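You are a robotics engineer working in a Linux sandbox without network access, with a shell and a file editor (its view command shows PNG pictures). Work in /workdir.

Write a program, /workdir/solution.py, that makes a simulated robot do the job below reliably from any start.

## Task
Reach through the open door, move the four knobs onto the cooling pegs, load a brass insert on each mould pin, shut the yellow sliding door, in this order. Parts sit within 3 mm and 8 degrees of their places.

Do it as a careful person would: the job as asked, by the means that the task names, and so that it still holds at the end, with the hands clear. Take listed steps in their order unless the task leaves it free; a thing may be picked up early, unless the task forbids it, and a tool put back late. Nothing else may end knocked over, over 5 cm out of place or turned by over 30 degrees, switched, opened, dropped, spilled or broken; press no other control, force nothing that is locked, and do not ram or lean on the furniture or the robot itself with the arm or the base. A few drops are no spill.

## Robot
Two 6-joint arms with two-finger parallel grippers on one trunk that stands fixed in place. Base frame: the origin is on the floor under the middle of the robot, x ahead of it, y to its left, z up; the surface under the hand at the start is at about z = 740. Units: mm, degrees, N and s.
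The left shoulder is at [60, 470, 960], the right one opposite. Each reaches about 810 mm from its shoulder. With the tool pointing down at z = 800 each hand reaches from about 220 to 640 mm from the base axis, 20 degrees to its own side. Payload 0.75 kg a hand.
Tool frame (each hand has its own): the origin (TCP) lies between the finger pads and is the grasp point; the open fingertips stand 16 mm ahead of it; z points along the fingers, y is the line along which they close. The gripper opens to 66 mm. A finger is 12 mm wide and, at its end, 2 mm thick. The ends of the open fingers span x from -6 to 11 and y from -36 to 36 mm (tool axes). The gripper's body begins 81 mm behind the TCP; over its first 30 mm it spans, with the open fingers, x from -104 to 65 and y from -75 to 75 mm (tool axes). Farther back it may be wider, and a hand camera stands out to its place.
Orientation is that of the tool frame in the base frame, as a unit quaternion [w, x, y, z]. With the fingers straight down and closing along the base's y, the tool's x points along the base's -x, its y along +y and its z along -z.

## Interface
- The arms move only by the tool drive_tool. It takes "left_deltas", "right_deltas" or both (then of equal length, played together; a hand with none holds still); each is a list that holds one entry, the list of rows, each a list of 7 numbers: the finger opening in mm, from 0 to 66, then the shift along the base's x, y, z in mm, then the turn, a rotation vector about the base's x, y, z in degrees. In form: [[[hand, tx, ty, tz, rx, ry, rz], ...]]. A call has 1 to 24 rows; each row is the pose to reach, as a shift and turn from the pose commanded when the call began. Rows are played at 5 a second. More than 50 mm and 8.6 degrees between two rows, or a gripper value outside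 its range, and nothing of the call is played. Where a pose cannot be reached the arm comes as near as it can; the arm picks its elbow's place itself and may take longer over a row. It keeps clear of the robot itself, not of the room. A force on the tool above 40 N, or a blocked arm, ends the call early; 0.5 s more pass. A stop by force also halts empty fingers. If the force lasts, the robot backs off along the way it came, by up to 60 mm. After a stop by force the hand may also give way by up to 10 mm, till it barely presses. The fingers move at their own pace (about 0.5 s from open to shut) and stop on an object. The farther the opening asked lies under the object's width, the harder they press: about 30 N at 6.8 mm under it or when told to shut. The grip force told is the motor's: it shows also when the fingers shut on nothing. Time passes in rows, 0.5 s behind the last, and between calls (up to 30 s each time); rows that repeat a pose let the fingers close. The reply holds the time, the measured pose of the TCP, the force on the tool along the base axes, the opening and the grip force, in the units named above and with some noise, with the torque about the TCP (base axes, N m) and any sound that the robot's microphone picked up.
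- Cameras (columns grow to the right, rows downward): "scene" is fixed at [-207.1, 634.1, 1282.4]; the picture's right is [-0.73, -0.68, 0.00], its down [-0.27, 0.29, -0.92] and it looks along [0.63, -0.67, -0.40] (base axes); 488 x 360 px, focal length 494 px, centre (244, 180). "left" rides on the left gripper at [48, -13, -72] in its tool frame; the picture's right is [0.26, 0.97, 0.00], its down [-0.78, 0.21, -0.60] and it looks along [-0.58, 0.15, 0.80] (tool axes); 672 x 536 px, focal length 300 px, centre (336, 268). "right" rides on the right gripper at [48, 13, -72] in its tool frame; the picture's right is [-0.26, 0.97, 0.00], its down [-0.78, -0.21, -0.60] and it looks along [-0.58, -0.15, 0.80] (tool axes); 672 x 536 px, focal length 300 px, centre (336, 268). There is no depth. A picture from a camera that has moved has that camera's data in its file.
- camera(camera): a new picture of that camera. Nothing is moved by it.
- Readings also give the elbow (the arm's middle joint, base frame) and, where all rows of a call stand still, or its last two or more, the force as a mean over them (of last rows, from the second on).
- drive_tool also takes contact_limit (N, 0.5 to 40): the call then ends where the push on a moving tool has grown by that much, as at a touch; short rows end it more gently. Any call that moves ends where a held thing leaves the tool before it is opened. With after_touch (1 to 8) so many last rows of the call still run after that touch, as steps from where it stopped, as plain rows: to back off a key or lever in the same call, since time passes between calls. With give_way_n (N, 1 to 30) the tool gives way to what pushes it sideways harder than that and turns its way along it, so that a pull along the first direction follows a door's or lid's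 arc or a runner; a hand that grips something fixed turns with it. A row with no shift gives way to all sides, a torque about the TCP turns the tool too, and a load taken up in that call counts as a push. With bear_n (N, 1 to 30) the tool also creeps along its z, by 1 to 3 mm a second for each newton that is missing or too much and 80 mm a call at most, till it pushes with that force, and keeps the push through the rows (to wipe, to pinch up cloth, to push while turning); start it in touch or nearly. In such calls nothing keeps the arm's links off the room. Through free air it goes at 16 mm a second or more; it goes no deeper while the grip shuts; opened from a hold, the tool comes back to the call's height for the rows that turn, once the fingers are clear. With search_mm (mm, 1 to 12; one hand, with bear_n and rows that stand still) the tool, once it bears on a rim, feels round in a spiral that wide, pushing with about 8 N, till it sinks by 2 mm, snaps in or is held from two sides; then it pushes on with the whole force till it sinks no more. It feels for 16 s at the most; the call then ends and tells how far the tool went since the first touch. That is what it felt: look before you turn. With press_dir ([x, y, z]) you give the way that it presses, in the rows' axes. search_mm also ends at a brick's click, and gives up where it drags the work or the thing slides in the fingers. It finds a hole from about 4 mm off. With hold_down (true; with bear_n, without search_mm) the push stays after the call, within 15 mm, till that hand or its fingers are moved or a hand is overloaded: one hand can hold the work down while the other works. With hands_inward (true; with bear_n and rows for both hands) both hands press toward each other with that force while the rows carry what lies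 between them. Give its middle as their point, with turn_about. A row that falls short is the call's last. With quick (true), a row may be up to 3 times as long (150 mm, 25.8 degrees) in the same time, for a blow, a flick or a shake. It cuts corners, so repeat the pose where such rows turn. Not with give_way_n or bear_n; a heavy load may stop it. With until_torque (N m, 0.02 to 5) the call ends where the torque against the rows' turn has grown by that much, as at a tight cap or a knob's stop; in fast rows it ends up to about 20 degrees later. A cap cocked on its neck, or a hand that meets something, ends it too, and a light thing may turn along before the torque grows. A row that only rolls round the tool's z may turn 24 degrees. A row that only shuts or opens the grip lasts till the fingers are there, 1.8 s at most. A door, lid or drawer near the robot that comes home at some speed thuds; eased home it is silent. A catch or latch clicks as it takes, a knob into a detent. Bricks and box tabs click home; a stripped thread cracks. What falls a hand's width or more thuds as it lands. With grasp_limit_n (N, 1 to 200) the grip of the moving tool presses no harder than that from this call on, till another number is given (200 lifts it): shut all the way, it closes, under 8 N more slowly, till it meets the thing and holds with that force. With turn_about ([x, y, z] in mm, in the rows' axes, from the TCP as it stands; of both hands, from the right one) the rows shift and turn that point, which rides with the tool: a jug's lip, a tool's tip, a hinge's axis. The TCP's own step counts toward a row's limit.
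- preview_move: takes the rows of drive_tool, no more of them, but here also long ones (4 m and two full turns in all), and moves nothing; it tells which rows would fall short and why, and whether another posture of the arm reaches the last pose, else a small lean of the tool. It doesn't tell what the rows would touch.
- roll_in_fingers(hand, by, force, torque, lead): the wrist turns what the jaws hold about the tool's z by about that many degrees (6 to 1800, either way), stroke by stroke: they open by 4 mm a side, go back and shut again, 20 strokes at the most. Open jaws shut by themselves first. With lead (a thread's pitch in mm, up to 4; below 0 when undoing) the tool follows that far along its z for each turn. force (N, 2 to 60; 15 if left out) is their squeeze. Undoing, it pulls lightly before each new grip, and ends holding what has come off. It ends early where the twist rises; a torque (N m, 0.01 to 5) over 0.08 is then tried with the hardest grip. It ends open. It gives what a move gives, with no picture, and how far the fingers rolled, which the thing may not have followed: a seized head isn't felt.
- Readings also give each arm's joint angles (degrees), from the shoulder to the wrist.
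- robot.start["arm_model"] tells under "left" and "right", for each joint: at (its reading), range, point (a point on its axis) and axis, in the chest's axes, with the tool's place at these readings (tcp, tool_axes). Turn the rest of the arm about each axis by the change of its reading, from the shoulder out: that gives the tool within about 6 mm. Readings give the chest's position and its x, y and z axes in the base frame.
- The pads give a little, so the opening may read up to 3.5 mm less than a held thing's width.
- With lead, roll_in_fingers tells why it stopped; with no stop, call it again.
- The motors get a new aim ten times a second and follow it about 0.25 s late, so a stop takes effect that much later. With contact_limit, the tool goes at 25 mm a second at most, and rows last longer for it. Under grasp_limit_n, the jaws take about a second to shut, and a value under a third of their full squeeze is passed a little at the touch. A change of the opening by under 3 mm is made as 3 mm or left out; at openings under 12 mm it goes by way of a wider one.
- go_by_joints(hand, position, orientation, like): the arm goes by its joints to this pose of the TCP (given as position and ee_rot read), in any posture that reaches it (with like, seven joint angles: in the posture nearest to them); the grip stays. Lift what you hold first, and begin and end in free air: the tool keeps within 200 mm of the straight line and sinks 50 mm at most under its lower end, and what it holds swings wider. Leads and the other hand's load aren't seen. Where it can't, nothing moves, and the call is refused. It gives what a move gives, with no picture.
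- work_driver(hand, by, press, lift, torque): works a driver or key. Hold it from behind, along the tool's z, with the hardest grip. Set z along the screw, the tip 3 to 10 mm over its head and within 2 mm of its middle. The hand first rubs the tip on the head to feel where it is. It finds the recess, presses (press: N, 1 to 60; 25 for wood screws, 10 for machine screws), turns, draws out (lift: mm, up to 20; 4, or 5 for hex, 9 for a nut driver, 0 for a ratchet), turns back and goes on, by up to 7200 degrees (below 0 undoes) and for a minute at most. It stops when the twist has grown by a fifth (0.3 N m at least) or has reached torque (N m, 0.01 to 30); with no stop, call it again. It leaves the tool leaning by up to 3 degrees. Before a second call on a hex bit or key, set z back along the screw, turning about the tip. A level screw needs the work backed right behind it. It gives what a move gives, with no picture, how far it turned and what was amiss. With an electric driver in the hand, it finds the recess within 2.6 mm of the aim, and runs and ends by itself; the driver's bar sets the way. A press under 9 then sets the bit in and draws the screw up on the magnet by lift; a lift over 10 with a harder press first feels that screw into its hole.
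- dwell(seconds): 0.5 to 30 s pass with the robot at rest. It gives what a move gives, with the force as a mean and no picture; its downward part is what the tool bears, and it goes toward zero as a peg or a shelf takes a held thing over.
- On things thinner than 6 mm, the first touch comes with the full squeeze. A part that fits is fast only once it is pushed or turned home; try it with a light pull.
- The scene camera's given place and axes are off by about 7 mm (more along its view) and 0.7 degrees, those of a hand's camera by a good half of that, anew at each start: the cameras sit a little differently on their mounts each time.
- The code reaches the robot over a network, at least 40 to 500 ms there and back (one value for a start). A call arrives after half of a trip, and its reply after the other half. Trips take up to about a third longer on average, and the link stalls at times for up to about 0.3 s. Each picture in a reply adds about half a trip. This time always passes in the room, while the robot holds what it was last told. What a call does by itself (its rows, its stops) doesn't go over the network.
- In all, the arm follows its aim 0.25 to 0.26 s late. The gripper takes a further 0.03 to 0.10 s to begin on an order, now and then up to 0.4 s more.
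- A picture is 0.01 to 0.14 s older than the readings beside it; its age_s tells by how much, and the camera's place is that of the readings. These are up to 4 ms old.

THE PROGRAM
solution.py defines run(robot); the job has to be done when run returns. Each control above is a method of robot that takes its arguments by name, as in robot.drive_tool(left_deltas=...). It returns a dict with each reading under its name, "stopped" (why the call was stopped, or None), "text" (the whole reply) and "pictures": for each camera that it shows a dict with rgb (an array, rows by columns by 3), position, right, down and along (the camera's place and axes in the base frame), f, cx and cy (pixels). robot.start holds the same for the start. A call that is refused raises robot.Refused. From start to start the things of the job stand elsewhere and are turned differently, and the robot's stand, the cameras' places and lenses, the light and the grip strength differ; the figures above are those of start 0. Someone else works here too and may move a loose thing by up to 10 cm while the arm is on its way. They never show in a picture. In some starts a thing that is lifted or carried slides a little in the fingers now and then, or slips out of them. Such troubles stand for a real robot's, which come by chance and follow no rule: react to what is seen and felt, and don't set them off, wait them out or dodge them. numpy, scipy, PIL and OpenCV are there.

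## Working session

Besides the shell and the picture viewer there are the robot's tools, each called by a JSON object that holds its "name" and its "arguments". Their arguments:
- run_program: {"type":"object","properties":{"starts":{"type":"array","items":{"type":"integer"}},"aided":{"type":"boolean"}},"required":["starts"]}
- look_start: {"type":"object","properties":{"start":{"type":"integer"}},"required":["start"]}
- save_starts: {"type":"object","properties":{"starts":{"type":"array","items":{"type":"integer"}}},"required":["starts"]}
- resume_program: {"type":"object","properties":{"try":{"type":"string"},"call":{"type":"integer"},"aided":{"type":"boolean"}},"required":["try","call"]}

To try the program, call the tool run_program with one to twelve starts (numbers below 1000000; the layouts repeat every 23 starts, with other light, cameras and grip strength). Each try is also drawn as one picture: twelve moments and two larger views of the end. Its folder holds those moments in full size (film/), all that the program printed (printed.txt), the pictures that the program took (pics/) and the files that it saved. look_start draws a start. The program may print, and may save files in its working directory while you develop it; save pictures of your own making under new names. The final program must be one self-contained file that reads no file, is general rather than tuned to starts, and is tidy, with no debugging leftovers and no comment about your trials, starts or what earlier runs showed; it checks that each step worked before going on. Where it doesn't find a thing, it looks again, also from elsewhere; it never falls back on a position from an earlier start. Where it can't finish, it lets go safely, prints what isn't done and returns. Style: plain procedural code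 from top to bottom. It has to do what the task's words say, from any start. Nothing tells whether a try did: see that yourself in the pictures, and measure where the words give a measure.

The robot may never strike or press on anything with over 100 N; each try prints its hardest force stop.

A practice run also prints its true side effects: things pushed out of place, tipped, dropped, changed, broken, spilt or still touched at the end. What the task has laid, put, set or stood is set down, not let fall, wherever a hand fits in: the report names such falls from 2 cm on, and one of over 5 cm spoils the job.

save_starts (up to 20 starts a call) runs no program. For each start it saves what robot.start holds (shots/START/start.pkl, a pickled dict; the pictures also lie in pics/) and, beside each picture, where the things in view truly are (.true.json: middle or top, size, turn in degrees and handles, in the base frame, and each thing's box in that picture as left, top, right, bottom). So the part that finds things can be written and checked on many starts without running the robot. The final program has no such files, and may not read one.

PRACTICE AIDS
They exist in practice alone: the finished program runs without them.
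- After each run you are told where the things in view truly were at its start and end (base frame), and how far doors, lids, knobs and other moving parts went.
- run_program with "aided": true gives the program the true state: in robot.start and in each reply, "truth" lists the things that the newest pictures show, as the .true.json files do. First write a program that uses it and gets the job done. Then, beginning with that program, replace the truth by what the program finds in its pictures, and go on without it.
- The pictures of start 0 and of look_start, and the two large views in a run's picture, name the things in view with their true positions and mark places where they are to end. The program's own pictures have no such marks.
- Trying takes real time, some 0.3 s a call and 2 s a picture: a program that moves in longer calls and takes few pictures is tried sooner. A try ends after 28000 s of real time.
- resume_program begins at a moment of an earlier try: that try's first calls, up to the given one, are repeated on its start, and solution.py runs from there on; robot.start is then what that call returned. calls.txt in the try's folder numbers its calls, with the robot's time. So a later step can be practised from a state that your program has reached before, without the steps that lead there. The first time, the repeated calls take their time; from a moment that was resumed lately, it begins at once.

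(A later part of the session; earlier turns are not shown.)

{"name": "run_program", "arguments": {"starts": [2,5,12,14,20,22], "aided": true}}

```text
start 2: the program ran to its end; ended at 648 s after 360 calls; force stops 0; side effects: none; picture: runs/017_start2/film.png
truly, at the start (base frame, mm): fluted knob middle [433.0, 84.0, 849.0], turned -90.0 degrees; brass insert middle [315.0, 331.0, 749.0], turned 151.0 degrees; fluted knob middle [433.0, -3.0, 849.0], turned -90.0 degrees; brass insert middle [368.0, 327.0, 749.0], turned -56.0 degrees; fluted knob middle [517.0, 84.0, 849.0], turned -90.0 degrees; brass insert middle [394.0, 126.0, 763.0], turned -15.0 degrees; fluted knob middle [497.0, 20.0, 849.0], turned -93.0 degrees; brass insert middle [358.0, 244.0, 747.0], turned 89.0 degrees; yellow sliding door middle [394.0, 423.0, 1003.0], slid to 395.0 (shut 0.0, open 395.0)
truly, at the end (base frame, mm): fluted knob middle [282.0, -45.0, 766.0], turned -121.0 degrees; brass insert middle [517.0, 84.0, 844.0], turned 88.0 degrees; fluted knob middle [282.0, -255.0, 766.0], turned -171.0 degrees; brass insert middle [433.0, -3.0, 844.0], turned -92.0 degrees; fluted knob middle [282.0, -115.0, 766.0], turned -110.0 degrees; brass insert middle [433.0, 84.0, 844.0], turned -69.0 degrees; fluted knob middle [282.0, -185.0, 766.0], turned -134.0 degrees; yellow sliding door middle [394.0, 28.0, 1003.0], slid to -0.0 (shut 0.0, open 395.0); leaflet middle [588.0, -421.0, 873.0], turned -106.0 degrees; sample cap middle [335.0, -740.0, 753.0], turned -90.0 degrees
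truly, parts that move: yellow sliding door slides from 0 (shut) to 395 (open) mm: 395 at the start, -0 to 395 on the way, -0 at the end
 score 1.18 shown 1.00 ERR [-0.4 -0.4 -0.3] tilt 1 5
[293] lower [ -0.8   1.8 -28.7] 0 [ 1.5  0.8 -1.2] [-3.5  4.7  2. ]
[294] lower [ -1.4  -1.1 -20.6] 0 [-0.3  0.8 -1.2] [ 0.9 -0.8  1.8]
[295] lower [  1.5   0.3 -17.5] 0 [-0.   0.  -0.1] [-1.3  1.8  1.9]
[296] lower [ -1.   -1.4 -17.9] 0 [ 0.  -0.3  0.1] [-5.   5.6  1.5]
[297] lower [ -0.8  -0.  -18.8] 0 [-0.6 -0.7 -0.3] [-2.9  3.5  0.3]
[298] lower [  0.9   1.6 -18.2] 1 [-0.2  0.2 -2.2] [ 0.6 -0.4  1.3]
[299] lower [  1.1   1.7 -18.3] 0 [ 0.9  1.2 -0.2] [ 4.3 -6.3 -3.4]
[300] lower [ -0.1  -0.4 -18.6] 0 [ 0. -0.  0.] [ 5.2 -7.3 -2.6]
[301] lower [ -1.   -0.  -17.3] 0 [-0.8 -0.3 -0.7] [-4.   3.4  1.9]
[302] lower [ -0.6  -1.1 -13.9] 0 [-1.5 -1.  -0.6] [-0.5  0.8  1.8]
[303] lower [ -0.    0.9 -12.7] 0 [-0.4 -0.1 -0.4] [-4.3  6.2  1.4]
[304] lower [ -0.5  -0.1 -11.5] 0 [-0.6  0.2 -2.4] [-0.6  1.5  1.5]
[305] lower [-0.6 -0.6 -8.4] 0 [-0.9 -1.1  0.2] [-2.9  4.9  2. ]
[306] lower [-0.7 -0.3 -7.1] 0 [-0.9 -1.5  0.8] [ 1.4 -1.3  1.4]
[307] lower [-0.9 -0.5 -3.2] 0 [-1.2 -1.7  1.1] [-0.8  3.2  2.3]
[308] lower [-1.4 -0.5 -0.7] 0 [-1.7 -1.4 -0.4] [-3.9  6.8  3.8]
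[310] view 64 left 75/86 79/94 0/0 0/0 0/0 K4 I4 held [ 5.6  0.4 15.8] -48.4 -0.2 score 1.07 shown 1.00 ERR [-0.6 -0.9 -0.3] tilt 1 4
[310] down [ 0.6 -0.  -0.7] [ 3.6 -4.9  2. ]
[313] view 65 left 88/107 93/100 0/0 0/0 0/0 K4 I4
[315] view 66 left 188/244 214/219 0/0 0/0 0/0 K4 I4
[317] view 67 left 236/310 228/242 13/13 0/0 0/0 K4 I4
[323] view 68 right 147/210 218/242 66/67 1/2 0/0 K4 I4
[325] view 69 right 223/351 136/158 42/42 6/6 79/98 K4 I4
[327] view 70 right 128/160 150/165 78/78 0/0 0/0 K4 I4
[327] door left [ 0.5 -0.4 -0.8] 419.2 394.2
[330] view 71 left 142/234 159/178 54/54 0/0 52/88 K4 I4
[335] handle gap 15.8
[336] slide 100.0 96.6 297.4 [-3.6  5.8  1.9] 15.8
[338] slide 100.0 104.2 193.2 [-4.9  6.5  3.3] 15.8
[340] slide 100.0 97.8 95.3 [-2.4  7.2  3.7] 15.8
[342] slide 70.3 74.0 21.3 [-2.4  9.8  4.6] 15.8
[344] slide 4.0 2.6 18.8 [-4.4  8.8  4.9] 15.8
[345] slide 4.0 3.3 15.5 [-3.9 10.3  5.8] 15.8
[346] slide 4.0 3.7 11.8 [-3.2  9.9  5.6] 15.8
[347] slide 4.0 5.3 6.5 [-3.2  9.6  4.2] 15.8
[348] slide 4.0 3.8 2.8 [-2.9  7.8  3.8] 15.8
[349]    heard: click
[349] slide 4.0 2.5 0.3 [-7.3 17.4  6.7] 15.8
[350] slide 4.0 0.3 -0.0 [-10.3  24.9   8.2] 15.8
[358] view 72 right 67/68 0/0 21/22 0/0 81/81 K4 I4
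[358] door seen {'machine': (67, 68), 'mould': (0, 0), 'cooling': (21, 22), 'rack': (0, 0), 'door': (81, 81)} -0.8
Done.
real 302 cpu 42

start 5: the program ran to its end; ended at 1053 s after 502 calls; force stops 0; side effects: none; picture: runs/017_start5/film.png
truly, at the start (base frame, mm): fluted knob middle [483.0, -66.0, 849.0], turned -90.0 degrees; brass insert middle [310.0, 208.0, 749.0], turned -126.0 degrees; fluted knob middle [483.0, -153.0, 849.0], turned -90.0 degrees; brass insert middle [325.0, -71.0, 749.0], turned 147.0 degrees; fluted knob middle [549.0, -85.0, 849.0], turned -101.0 degrees; brass insert middle [363.0, -13.0, 747.0], turned -90.0 degrees; fluted knob middle [567.0, -153.0, 849.0], turned -90.0 degrees; yellow sliding door middle [444.0, 273.0, 1003.0], slid to 395.0 (shut 0.0, open 395.0)
truly, at the end (base frame, mm): fluted knob middle [333.0, -335.0, 766.0], turned 142.0 degrees; brass insert middle [483.0, -67.0, 844.0], turned 105.0 degrees; fluted knob middle [332.0, -265.0, 766.0], turned -110.0 degrees; brass insert middle [567.0, -153.0, 844.0], turned 95.0 degrees; fluted knob middle [333.0, -405.0, 766.0], turned -171.0 degrees; brass insert middle [483.0, -153.0, 844.0], turned 102.0 degrees; fluted knob middle [333.0, -195.0, 766.0], turned -8.0 degrees; yellow sliding door middle [444.0, 273.0, 1003.0], slid to 395.0 (shut 0.0, open 395.0); leaflet middle [577.0, -575.0, 873.0], turned -89.0 degrees
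truly, parts that move: yellow sliding door slides from 0 (shut) to 395 (open) mm: 395 at the start, 395 to 395 on the way, 395 at the end
/74 0/0 2/5 30/34 K4 I3
[362] view 88 right 108/138 163/172 30/30 134/152 20/32 K4 I3
[364] view 89 right 95/133 46/54 0/0 0/0 0/0 K4 I3
[366] view 90 right 21/41 24/24 0/0 144/152 123/137 K4 I3
[368] view 91 right 192/258 0/0 78/78 0/0 0/0 K4 I3
Setback: not all inserts were found.
[373] view 92 left 26/46 54/97 0/0 99/108 71/82 K4 I3
[376] view 93 left 186/264 27/27 0/0 107/110 76/77 K4 I3
[382] view 94 right 197/284 112/129 12/12 27/27 83/110 K4 I3
[385] view 95 right 39/64 0/0 59/59 0/0 0/0 K4 I3
[388] view 96 right 136/175 225/234 0/0 24/41 20/31 K4 I3
[392] view 97 left 0/0 0/0 0/0 0/0 82/82 K4 I3
[395] view 98 right 0/0 0/0 22/23 0/0 0/0 K4 I3
[399] view 99 right 86/113 75/79 0/0 4/5 26/36 K4 I3
[402] view 100 right 67/128 14/15 29/29 0/0 0/0 K4 I3
[405] view 101 right 96/130 40/59 0/0 0/0 0/0 K4 I3
[408] view 102 right 159/198 11/11 0/0 142/149 89/97 K4 I3
[411] view 103 right 196/302 153/182 66/67 117/133 130/149 K4 I3
Setback: not all inserts were found.
[418] view 104 left 10/20 0/0 0/0 12/12 56/56 K4 I3
[422] view 105 left 169/256 23/23 0/0 121/123 68/68 K4 I3
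[428] view 106 right 195/284 114/134 12/12 28/28 82/109 K4 I3
[431] view 107 right 41/56 0/0 61/61 0/0 0/0 K4 I3
[434] view 108 right 110/178 227/230 0/0 0/0 0/0 K4 I3
[438] view 109 left 0/0 0/0 0/0 0/0 69/70 K4 I3
[441] view 110 right 0/0 0/0 11/11 0/0 0/0 K4 I3
[445] view 111 right 134/187 47/49 0/0 33/67 15/27 K4 I3
[448] view 112 right 98/129 6/6 42/44 0/0 0/0 K4 I3
[450] view 113 right 86/136 0/0 0/0 0/0 0/0 K4 I3
[452] view 114 right 19/40 0/0 0/0 99/108 101/112 K4 I3
[454] view 115 right 107/183 19/31 54/54 103/116 130/147 K4 I3
Setback: not all inserts were found.
[460] view 116 left 17/35 0/0 0/0 36/36 61/66 K4 I3
[464] view 117 left 185/266 41/43 0/0 106/110 75/75 K4 I3
[470] view 118 right 210/298 144/154 16/16 89/101 0/0 K4 I3
[473] view 119 right 109/188 7/12 64/64 0/0 0/0 K4 I3
[476] view 120 right 171/275 225/238 0/0 0/0 38/58 K4 I3
[480] view 121 left 0/0 0/0 0/0 45/55 54/54 K4 I3
[483] view 122 right 0/0 0/0 28/28 0/0 0/0 K4 I3
[487] view 123 right 86/113 79/81 0/0 2/6 26/32 K4 I3
[490] view 124 right 118/184 35/35 25/25 0/0 0/0 K4 I3
[493] view 125 right 95/132 51/58 0/0 0/0 0/0 K4 I3
[496] view 126 right 19/36 5/5 0/0 147/152 103/110 K4 I3
[499] view 127 right 192/302 235/269 76/76 0/0 34/34 K4 I3
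Setback: not all inserts were found.
Giving up: not all inserts are on their pins.
Not done: the inserts are not all on the mould pins; the door is not shut.
real 435 cpu 67

start 12: the program ran to its end; ended at 593 s after 347 calls; force stops 0; side effects: none; picture: runs/017_start12/film.png
truly, at the start (base frame, mm): fluted knob middle [433.0, 33.0, 849.0], turned -90.0 degrees; brass insert middle [350.0, 40.0, 749.0], turned -42.0 degrees; fluted knob middle [433.0, -54.0, 849.0], turned -90.0 degrees; brass insert middle [352.0, 160.0, 747.0], turned 90.0 degrees; fluted knob middle [493.0, 13.0, 849.0], turned -86.0 degrees; brass insert middle [287.0, -34.0, 749.0], turned -139.0 degrees; fluted knob middle [517.0, -54.0, 849.0], turned -90.0 degrees; brass insert middle [322.0, 100.0, 749.0], turned -77.0 degrees; yellow sliding door middle [394.0, 373.0, 1003.0], slid to 395.0 (shut 0.0, open 395.0); leaflet middle [488.0, -478.0, 873.0], turned -88.0 degrees
truly, at the end (base frame, mm): fluted knob middle [282.0, -95.0, 766.0], turned -110.0 degrees; brass insert middle [517.0, -53.0, 844.0], turned -32.0 degrees; fluted knob middle [282.0, -165.0, 766.0], turned -151.0 degrees; brass insert middle [517.0, 34.0, 844.0], turned -156.0 degrees; fluted knob middle [282.0, -305.0, 766.0], turned -178.0 degrees; brass insert middle [433.0, -53.0, 844.0], turned 166.0 degrees; fluted knob middle [282.0, -235.0, 766.0], turned 180.0 degrees; brass insert middle [433.0, 34.0, 844.0], turned -100.0 degrees; yellow sliding door middle [394.0, -22.0, 1003.0], slid to -0.0 (shut 0.0, open 395.0); leaflet middle [488.0, -478.0, 873.0], turned -88.0 degrees
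truly, parts that move: yellow sliding door slides from 0 (shut) to 395 (open) mm: 395 at the start, -0 to 395 on the way, -0 at the end
 31/31 20/22 K4 I4
[276] at grip [ 0.6 -0.8 -0.8]
[277] view 58 left 21/40 0/0 0/0 16/16 4/4 K4 I4
[279] gap 14.2 [ 5.9  1.1 14.1]
[281] view 59 left 28/57 3/3 0/0 24/24 21/22 K4 I4 held [ 6.8  0.1 14.1] -49.6 0.5 score 1.07 shown 1.00 ERR [-1.7 -0.3  1.3] tilt 89 91
[281] put ('mould', (42.2, 43.6, 835.0)) 0.0 [ 0.8  0.  -0.6]
[285] view 60 left 105/137 65/67 0/0 0/0 0/0 K4 I4 held [ 7.1  0.2 14.7] -51.7 1.0 score 0.88 shown 1.00 ERR [-1.5 -0.6  0.9] tilt 2 2
[287] view 61 left 93/120 89/95 0/0 0/0 0/0 K4 I4 held [ 6.9  0.3 14.9] -52.9 1.4 score 0.82 shown 1.00 ERR [-1.2 -0.3  0.2] tilt 1 1
[287] lower [  1.6   1.5 -26.2] 0 [-0.2  0.2 -2.4] [ 2.3 -0.9  2.2]
[288] lower [  0.6  -0.5 -16.7] 0 [-0.4 -0.  -0.5] [-3.7  6.2  1.2]
[289] lower [  0.6  -0.9 -14.8] 0 [ 0.3 -0.9  0.9] [-4.   5.4  1.1]
[290] lower [  0.1   0.1 -12.4] 0 [-0.2  0.1 -0.4] [-4.3  7.   1.7]
[291] lower [-0.7 -0.1 -8.9] 0 [-0.4 -0.  -0.4] [-3.3  3.8  0.9]
[292] lower [-0.4 -0.5 -6.9] 0 [ 0.1 -0.7  0.6] [-3.4  3.2  2. ]
[293] lower [-0.5 -0.3 -3.8] 0 [ 0.1 -1.   0.9] [-2.6  3.3  1.8]
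[294] lower [-0.5 -0.3 -0.6] 0 [ 0.1 -0.2  0.2] [-4.3  6.7  1.6]
[296] view 62 left 55/74 92/99 0/0 0/0 0/0 K4 I4 held [ 6.9  0.3 15.1] -53.0 1.7 score 0.65 shown 1.00 ERR [-1.2 -0.6  0.4] tilt 2 1
[296] down [ 0.8 -0.4 -0.4] [ 1.8 -4.7 -0.2]
[299] view 63 left 85/103 79/83 0/0 0/0 0/0 K4 I4
[301] view 64 left 165/227 210/222 0/0 0/0 0/0 K4 I4
[303] view 65 left 194/269 230/240 10/10 0/0 0/0 K4 I4
[308] view 66 right 147/208 223/248 71/71 2/3 0/0 K4 I4
[310] view 67 right 202/336 129/156 38/38 8/8 89/117 K4 I4
[312] view 68 right 137/170 161/178 82/82 0/0 0/0 K4 I4
[312] door left [ 0.8 -0.4 -0.5] 420.3 395.3
[316] view 69 left 133/149 220/260 0/0 0/0 87/92 K4 I4
[321] handle gap 15.8
[322] slide 100.0 100.7 294.5 [-5.9  6.6  3. ] 15.8
[324] slide 100.0 100.3 194.2 [-2.9  7.   3. ] 15.8
[326] slide 100.0 100.3 93.9 [-2.5  8.1  4.7] 15.8
[328] slide 68.9 68.9 25.0 [-2.7  9.7  5.7] 15.8
[330] slide 4.0 3.8 21.3 [-4.   8.9  5.4] 15.8
[331] slide 4.0 4.6 16.7 [-3.6 10.1  5. ] 15.8
[332] slide 4.0 4.0 12.7 [-2.9  9.2  4.5] 15.8
[333] slide 4.0 3.7 9.0 [-3.4  9.8  5.8] 15.8
[334] slide 4.0 5.1 4.0 [-1.5  7.8  5.3] 15.8
[335]    heard: click
[335] slide 4.0 3.0 1.0 [-3.7 11.1  5.9] 15.8
[336] slide 4.0 0.5 0.5 [-9.6 22.8  8.3] 15.8
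[345] view 70 right 69/70 0/0 24/24 0/0 88/88 K4 I4
[345] door seen {'machine': (69, 70), 'mould': (0, 0), 'cooling': (24, 24), 'rack': (0, 0), 'door': (88, 88)} -0.7
Done.
real 284 cpu 40

start 14: the program ran to its end; ended at 618 s after 359 calls; force stops 0; side effects: none; picture: runs/017_start14/film.png
truly, at the start (base frame, mm): fluted knob middle [433.0, 83.0, 849.0], turned -90.0 degrees; brass insert middle [361.0, 145.0, 749.0], turned -174.0 degrees; fluted knob middle [433.0, -4.0, 849.0], turned -90.0 degrees; brass insert middle [368.0, 347.0, 749.0], turned -179.0 degrees; fluted knob middle [493.0, 74.0, 849.0], turned -96.0 degrees; brass insert middle [272.0, 79.0, 749.0], turned -38.0 degrees; fluted knob middle [517.0, -4.0, 849.0], turned -90.0 degrees; brass insert middle [331.0, 24.0, 749.0], turned 134.0 degrees; yellow sliding door middle [394.0, 423.0, 1003.0], slid to 395.0 (shut 0.0, open 395.0); leaflet middle [510.0, -425.0, 873.0], turned -87.0 degrees
truly, at the end (base frame, mm): fluted knob middle [282.0, -45.0, 766.0], turned -109.0 degrees; brass insert middle [433.0, 84.0, 844.0], turned 165.0 degrees; fluted knob middle [282.0, -185.0, 766.0], turned -160.0 degrees; brass insert middle [517.0, -4.0, 844.0], turned 140.0 degrees; fluted knob middle [282.0, -115.0, 766.0], turned -139.0 degrees; brass insert middle [433.0, -4.0, 844.0], turned -27.0 degrees; fluted knob middle [282.0, -255.0, 766.0], turned -128.0 degrees; brass insert middle [517.0, 83.0, 844.0], turned 174.0 degrees; yellow sliding door middle [394.0, 28.0, 1003.0], slid to 0.0 (shut 0.0, open 395.0); leaflet middle [510.0, -425.0, 873.0], turned -87.0 degrees; sample cap middle [335.0, -740.0, 753.0], turned -90.0 degrees
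truly, parts that move: yellow sliding door slides from 0 (shut) to 395 (open) mm: 395 at the start, -0 to 395 on the way, 0 at the end
7/7 0/0 0/0 7/10 42/42 K4 I4
[285] at grip [ 0.1 -0.7  0.8]
[286] view 59 left 0/0 0/0 0/0 6/8 30/30 K4 I4
[288] gap 15.0 [ 3.   2.2 11.4]
[290] view 60 left 8/8 0/0 0/0 3/4 43/43 K4 I4 held [ 2.4  0.3 11.2] 32.7 -0.3 score 0.79 shown 1.00 ERR [-0.7 -1.2 -0.3] tilt 1 1
[290] put ('mould', (42.2, -43.6, 835.0)) 0.0 [ 0.3 -0.5 -0.8]
[297] view 61 left 41/49 67/91 16/16 0/0 0/0 K4 I4 held [ 1.9  0.5 11.1] 32.9 -0.4 score 0.70 shown 1.00 ERR [ 0.2 -1.   0.2] tilt 2 2
[299] view 62 left 41/48 57/72 13/13 0/0 0/0 K4 I4 held [ 1.8  0.5 11.1] 32.9 -0.7 score 0.79 shown 1.00 ERR [ 0.3 -0.9 -0.7] tilt 0 1
[299] lower [ -1.1  -1.3 -25.3] 0 [-0.5 -1.5  3.5] [ 7.4 -5.7 -0.7]
[300] lower [  0.6   0.9 -15.3] 0 [ 0.3  0.4 -0.1] [-6.1  5.9  0.4]
[301] lower [  0.1   0.3 -13.6] 0 [0.5 0.5 0. ] [-5.1  3.2  0.4]
[302] lower [ -1.    0.6 -13.5] 1 [-0.3  1.  -3.1] [-1.3 -0.3  2.6]
[303] lower [ 1.3  1.  -9.6] 0 [ 0.1  2.8 -1.2] [ 1.8 -2.9  2.7]
[304] lower [ 1.3  1.1 -6.1] 0 [ 0.7  2.3 -0.8] [-2.3  2.4  1.4]
[305] lower [ 1.2  1.2 -3.6] 0 [0.8 2.2 0.1] [-1.9  0.8  2.4]
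[306] lower [ 1.3  1.2 -0.7] 0 [1.  2.2 0.7] [-0.3  0.5  2.2]
[308] view 63 left 31/34 49/62 6/6 0/0 0/0 K4 I4 held [ 1.9  0.4 11.1] 32.8 -1.0 score 1.17 shown 1.00 ERR [ 0.1 -1.5 -0.3] tilt 1 2
[308] down [ 0.3  0.1 -0.7] [-1.5  1.   0.5]
[311] view 64 left 40/47 103/120 14/14 5/5 0/0 K4 I4
[314] view 65 left 162/232 224/229 0/0 0/0 0/0 K4 I4
[316] view 66 left 205/287 230/243 3/3 0/0 0/0 K4 I4
[321] view 67 right 149/214 224/251 67/68 0/0 0/0 K4 I4
[323] view 68 right 146/182 180/200 75/75 0/0 0/0 K4 I4
[325] view 69 right 236/361 127/152 42/43 18/18 130/148 K4 I4
[325] door left [ 0.5 -0.4 -0.8] 419.6 394.6
[329] view 70 left 149/235 150/174 48/48 0/0 54/91 K4 I4
[334] handle gap 15.7
[335] slide 100.0 99.1 295.2 [-3.2  5.9  1.8] 15.7
[337] slide 100.0 100.2 194.9 [-2.9  6.   3.5] 15.7
[339] slide 100.0 100.2 94.7 [-2.5  7.4  4.6] 15.7
[341] slide 69.7 70.4 24.3 [-3.2  7.7  6.5] 15.7
[343] slide 4.0 4.7 19.6 [-3.2  8.8  5.4] 15.7
[344] slide 4.0 2.8 16.8 [-2.9  7.   6.6] 15.7
[345] slide 4.0 3.1 13.7 [-3.3  8.2  6.5] 15.7
[346] slide 4.0 4.5 9.2 [-3.8  8.8  7.2] 15.7
[347] slide 4.0 4.3 5.0 [-1.6  5.9  6. ] 15.7
[348]    heard: click
[348] slide 4.0 3.5 1.5 [-3.6  8.1  6.3] 15.7
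[349] slide 4.0 0.5 1.0 [-9.9 20.7 10.1] 15.7
[357] view 71 right 66/71 0/0 23/23 0/0 91/91 K4 I4
[357] door seen {'machine': (66, 71), 'mould': (0, 0), 'cooling': (23, 23), 'rack': (0, 0), 'door': (91, 91)} -1.1
Done.
real 292 cpu 40

start 20: the program ran to its end; ended at 850 s after 445 calls; force stops 0; side effects: none; picture: runs/017_start20/film.png
truly, at the start (base frame, mm): fluted knob middle [509.0, -72.0, 849.0], turned -83.0 degrees; brass insert middle [410.0, 149.0, 749.0], turned 167.0 degrees; fluted knob middle [483.0, -154.0, 849.0], turned -90.0 degrees; brass insert middle [333.0, 20.0, 761.0], turned -138.0 degrees; fluted knob middle [567.0, -67.0, 849.0], turned -90.0 degrees; brass insert middle [292.0, 203.0, 749.0], turned 127.0 degrees; fluted knob middle [567.0, -154.0, 849.0], turned -90.0 degrees; brass insert middle [447.0, 25.0, 763.0], turned -63.0 degrees; yellow sliding door middle [444.0, 273.0, 1003.0], slid to 395.0 (shut 0.0, open 395.0)
truly, at the end (base frame, mm): fluted knob middle [332.0, -265.0, 766.0], turned -7.0 degrees; brass insert middle [483.0, -66.0, 844.0], turned 152.0 degrees; fluted knob middle [332.0, -195.0, 766.0], turned -81.0 degrees; brass insert middle [483.0, -154.0, 844.0], turned -162.0 degrees; fluted knob middle [332.0, -405.0, 766.0], turned -161.0 degrees; brass insert middle [567.0, -66.0, 844.0], turned 70.0 degrees; fluted knob middle [332.0, -335.0, 766.0], turned 180.0 degrees; brass insert middle [567.0, -154.0, 844.0], turned -39.0 degrees; yellow sliding door middle [444.0, -122.0, 1003.0], slid to -0.0 (shut 0.0, open 395.0)
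truly, parts that move: yellow sliding door slides from 0 (shut) to 395 (open) mm: 395 at the start, -0 to 395 on the way, -0 at the end
.0)) 0.0 [ 0.2  0.2 -0.9]
[386] view 83 right 88/119 175/179 0/0 0/0 35/42 K4 I4 held [ 2.8 -0.4 13.8] -18.7 0.1 score 1.32 shown 1.00 ERR [ 0.8  0.4 -1.4] tilt 0 1
[388] view 84 right 86/116 137/150 0/0 0/0 35/37 K4 I4 held [ 2.7 -0.4 13.8] -18.5 0.3 score 1.33 shown 1.00 ERR [ 0.2  0.8 -0.9] tilt 0 0
[388] lower [  2.    1.3 -30.1] 0 [-0.2 -0.2 -2. ] [0.7 0.1 1.8]
[389] lower [  2.2   0.9 -20.8] 0 [ 0.6 -0.6  0. ] [-4.2 -5.2  0.9]
[390] lower [  0.5   0.6 -17.3] 0 [-0.1 -1.  -0.3] [-4.6 -5.6  1. ]
[391] lower [ -0.2  -0.5 -15.6] 0 [-0.3 -1.5 -0.4] [-5.2 -5.1  0.8]
[392] lower [ -0.6  -1.  -13.1] 0 [ 0.2 -1.  -0.2] [-4.7 -5.5 -0.1]
[393] lower [ -1.3  -0.9 -11.6] 0 [-1.2 -1.1 -1. ] [-2.4 -2.4  0.9]
[394] lower [ -1.3  -1.4 -11.2] 1 [-2.3 -2.3 -3.2] [-3.5 -2.5  2.7]
[395] lower [-1.4 -1.7 -8.8] 0 [-2.2 -2.5 -2.2] [4.5 5.8 3.2]
[396] lower [-1.5 -1.8 -5.5] 0 [-0.5 -0.8 -0.3] [-3.3 -3.   1. ]
[397] lower [-1.4 -1.7 -3.6] 0 [-0.1 -0.5  0.6] [-2.9 -2.7  0.8]
[398] lower [-1.9 -2.3 -1.2] 0 [-0.5 -0.9  0.8] [-2.2 -1.5  1.6]
[399] lower [-1.9 -2.1  0.6] 0 [ 0.2 -0.6 -0.1] [-7.9 -5.7  2.2]
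[401] view 85 right 82/109 90/94 0/0 0/0 21/23 K4 I4 held [ 2.8 -0.3 13.7] -18.3 0.5 score 1.25 shown 1.00 ERR [ 0.6  0.5 -0.4] tilt 2 2
[401] down [-1.1 -1.1  0.4] [ 0.3 -0.3  1.3]
[404] view 86 right 116/158 154/160 0/0 0/0 35/36 K4 I4
[406] view 87 right 165/237 214/221 0/0 0/0 47/47 K4 I4
[408] view 88 right 214/306 227/243 0/0 0/0 49/52 K4 I4
[411] view 89 right 172/241 231/263 65/65 0/0 0/0 K4 I4
[413] view 90 right 255/384 213/238 48/50 5/5 32/32 K4 I4
[415] view 91 right 86/98 42/44 76/79 0/0 0/0 K4 I4
[415] door right [ 0.9  0.2 -0.3] 418.3 393.3
[419] view 92 right 50/73 113/125 0/0 0/0 94/95 K4 I4
[424] handle gap 15.7
[425] slide 100.0 100.3 294.1 [ 4.3 11.6  0.3] 15.7
[427] slide 100.0 102.5 191.6 [ 5.7  8.5 -3.7] 15.7
[429] slide 100.0 101.8 89.7 [ 9.2  9.3 -9.9] 15.7
[431] slide 64.7 67.7 22.0 [ 14.1   8.6 -13.4] 15.7
[433] slide 4.0 3.8 18.2 [ 13.1   8.9 -14. ] 15.7
[434] slide 4.0 3.9 14.3 [ 14.3   8.8 -14.3] 15.7
[435] slide 4.0 4.9 9.5 [ 14.5   8.2 -14.7] 15.7
[436]    heard: click
[436] slide 4.0 6.4 3.1 [ 12.7   6.3 -12.7] 15.7
[437] slide 4.0 0.8 2.3 [ 15.5   8.7 -15.1] 15.7
[438] slide 4.0 0.2 2.1 [ 23.   14.5 -19.6] 15.7
[439] slide 4.0 0.2 1.9 [ 24.2  16.  -18.4] 15.7
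[444] view 93 right 66/70 0/0 20/22 0/0 95/95 K4 I4
[444] door seen {'machine': (66, 70), 'mould': (0, 0), 'cooling': (20, 22), 'rack': (0, 0), 'door': (95, 95)} -1.0
Done.
real 376 cpu 49

start 22: the program ran to its end; ended at 580 s after 336 calls; force stops 0; side effects: none; picture: runs/017_start22/film.png
truly, at the start (base frame, mm): fluted knob middle [455.0, 110.0, 849.0], turned -78.0 degrees; brass insert middle [354.0, 375.0, 749.0], turned 13.0 degrees; fluted knob middle [433.0, 46.0, 849.0], turned -90.0 degrees; brass insert middle [387.0, 187.0, 763.0], turned -45.0 degrees; fluted knob middle [517.0, 133.0, 849.0], turned -90.0 degrees; brass insert middle [276.0, 409.0, 749.0], turned -69.0 degrees; fluted knob middle [517.0, 46.0, 849.0], turned -90.0 degrees; brass insert middle [394.0, 78.0, 763.0], turned -52.0 degrees; yellow sliding door middle [394.0, 473.0, 1003.0], slid to 395.0 (shut 0.0, open 395.0); leaflet middle [496.0, -392.0, 873.0], turned -78.0 degrees
truly, at the end (base frame, mm): fluted knob middle [282.0, 5.0, 766.0], turned -97.0 degrees; brass insert middle [517.0, 47.0, 844.0], turned -6.0 degrees; fluted knob middle [282.0, -205.0, 766.0], turned 179.0 degrees; brass insert middle [433.0, 134.0, 844.0], turned -62.0 degrees; fluted knob middle [282.0, -65.0, 766.0], turned -100.0 degrees; brass insert middle [433.0, 46.0, 844.0], turned 20.0 degrees; fluted knob middle [282.0, -135.0, 766.0], turned -99.0 degrees; yellow sliding door middle [394.0, 78.0, 1003.0], slid to -0.0 (shut 0.0, open 395.0); leaflet middle [496.0, -392.0, 873.0], turned -78.0 degrees; sample cap middle [335.0, -690.0, 753.0], turned -90.0 degrees
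truly, parts that move: yellow sliding door slides from 0 (shut) to 395 (open) mm: 395 at the start, -0 to 395 on the way, -0 at the end
 130/144 16/16 14/14 1/1 K4 I4
[293]    head pan, tilt: [8.0, 39.1]
[294]    head pan, tilt: [8.0, 39.1]
[295] view 63 left 164/230 223/227 0/0 0/0 0/0 K4 I4
[296]    head pan, tilt: [8.0, 39.1]
[297] view 64 left 219/285 230/244 7/7 0/0 0/0 K4 I4
[298]    head pan, tilt: [8.0, 39.1]
[299] view 65 left 35/57 2/2 50/50 0/0 0/0 K4 I4
[300]    head pan, tilt: [8.0, 39.1]
[301] view 66 left 162/203 42/51 65/69 0/0 0/0 K4 I4
[301] door left [ 0.6 -0.2 -0.8] 420.2 395.2
[302]    head pan, tilt: [8.0, 39.1]
[303]    head pan, tilt: [8.0, 39.1]
[304]    head pan, tilt: [8.0, 39.1]
[305] view 67 left 43/97 185/213 0/0 0/0 83/87 K4 I4
[306]    head pan, tilt: [8.0, 39.1]
[307]    head pan, tilt: [8.0, 39.1]
[308]    head pan, tilt: [8.0, 39.1]
[309]    head pan, tilt: [8.0, 39.1]
[310]    head pan, tilt: [8.0, 39.1]
[310] handle gap 15.8
[311]    head pan, tilt: [8.0, 39.1]
[311] slide 100.0 98.4 295.9 [-4.1  5.9  2.9] 15.8
[312]    head pan, tilt: [8.0, 39.1]
[313]    head pan, tilt: [8.0, 39.1]
[313] slide 100.0 99.6 196.4 [-3.6  5.7  3.7] 15.8
[314]    head pan, tilt: [8.0, 39.1]
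[315]    head pan, tilt: [8.0, 39.1]
[315] slide 100.0 100.8 95.6 [-3.7  7.4  4.8] 15.8
[316]    head pan, tilt: [8.0, 39.1]
[317]    head pan, tilt: [8.0, 39.1]
[317] slide 70.6 71.8 23.8 [-4.   9.4  5. ] 15.8
[318]    head pan, tilt: [8.0, 39.1]
[319]    head pan, tilt: [8.0, 39.1]
[319] slide 4.0 4.6 19.2 [-3.8  8.4  3.9] 15.8
[320]    head pan, tilt: [8.0, 39.1]
[320] slide 4.0 3.2 16.0 [-3.1  8.5  4.6] 15.8
[321]    head pan, tilt: [8.0, 39.1]
[321] slide 4.0 4.6 11.4 [-2.9  9.5  5.2] 15.8
[322]    head pan, tilt: [8.0, 39.1]
[322] slide 4.0 3.5 7.9 [-3.7  9.   5.1] 15.8
[323]    head pan, tilt: [8.0, 39.1]
[323] slide 4.0 5.3 2.7 [-2.2  7.4  4. ] 15.8
[324]    head pan, tilt: [8.0, 39.1] | heard: click
[324] slide 4.0 1.9 0.8 [-5.1 12.8  6. ] 15.8
[325]    head pan, tilt: [8.0, 39.1]
[325] slide 4.0 0.4 0.4 [-9.2 20.   8.5] 15.8
[326]    head pan, tilt: [8.0, 39.1]
[327]    head pan, tilt: [8.0, 39.1]
[328]    head pan, tilt: [8.0, 39.1]
[329]    head pan, tilt: [8.0, 39.1]
[330]    head pan, tilt: [8.0, 39.1]
[331]    head pan, tilt: [8.0, 39.1]
[332]    head pan, tilt: [8.0, 39.1]
[333]    head pan, tilt: [8.0, 39.1]
[334] view 68 right 69/83 0/0 14/14 0/0 100/110 K4 I4
[334] door seen {'machine': (69, 83), 'mould': (0, 0), 'cooling': (14, 14), 'rack': (0, 0), 'door': (100, 110)} -2.5
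[335]    head pan, tilt: [8.0, 39.1]
[336]    head pan, tilt: [8.0, 39.1]
Done.
real 279 cpu 39
```

```bash
cd /workdir; ls; ls runs | tail -20; wc -l src/*.py dev/*.py; cat build.sh
```

```text
__pycache__
build.sh
dev
pics
runs
shots
solution.py
src
start0
tab.py
006_start4
006_start6
007_start6
008_start6
009_start6
010_start6
011_start6
012_start6
013_start6
014_start22
014_start4
015_start0
015_start3
016_start0
017_start12
017_start14
017_start2
017_start20
017_start22
017_start5
   744 src/p1.py
   280 src/p2.py
   289 src/p3.py
   168 src/p4.py
   510 src/p5.py
    84 dev/ba.py
    35 dev/base0.py
    40 dev/base1.py
    63 dev/dbg.py
    18 dev/e1.py
    24 dev/e2.py
    31 dev/e3.py
    17 dev/e4.py
    18 dev/e5.py
    23 dev/e6.py
     2 dev/ed.py
    58 dev/geo.py
    19 dev/kin.py
    19 dev/lv.py
    15 dev/mont.py
    21 dev/off.py
    12 dev/plot.py
    29 dev/rp.py
    26 dev/sv.py
    31 dev/t1.py
    23 dev/t10.py
    31 dev/t11.py
    19 dev/t12.py
    17 dev/t13.py
    36 dev/t14.py
    42 dev/t15.py
    19 dev/t16.py
    18 dev/t17.py
     5 dev/t18.py
    15 dev/t19.py
    16 dev/t2.py
    19 dev/t20.py
    34 dev/t21.py
     6 dev/t22.py
    44 dev/t23.py
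     9 dev/t24.py
    17 dev/t25.py
    12 dev/t26.py
    10 dev/t27.py
    16 dev/t28.py
    12 dev/t29.py
    12 dev/t3.py
     9 dev/t30.py
    30 dev/t31.py
    28 dev/t32.py
     7 dev/t33.py
    11 dev/t34.py
    28 dev/t35.py
     7 dev/t36.py
    13 dev/t4.py
     8 dev/t5.py
     7 dev/t6.py
    20 dev/t7.py
    23 dev/t8.py
    24 dev/t9.py
     6 dev/zv.py
  3229 total
#!/bin/bash
# build.sh [RUN CALL [door]]
cd /workdir
R=None
if [ -n "$1" ]; then R="('$(ls -d /workdir/runs/$1*| tail -1)/dbg.pkl', $2${3:+, 1})"; fi
(cat src/p[0-9].py; echo; echo "RESUME = $R"; cat dev/dbg.py) > solution.py
python3 -c "import solution"
```

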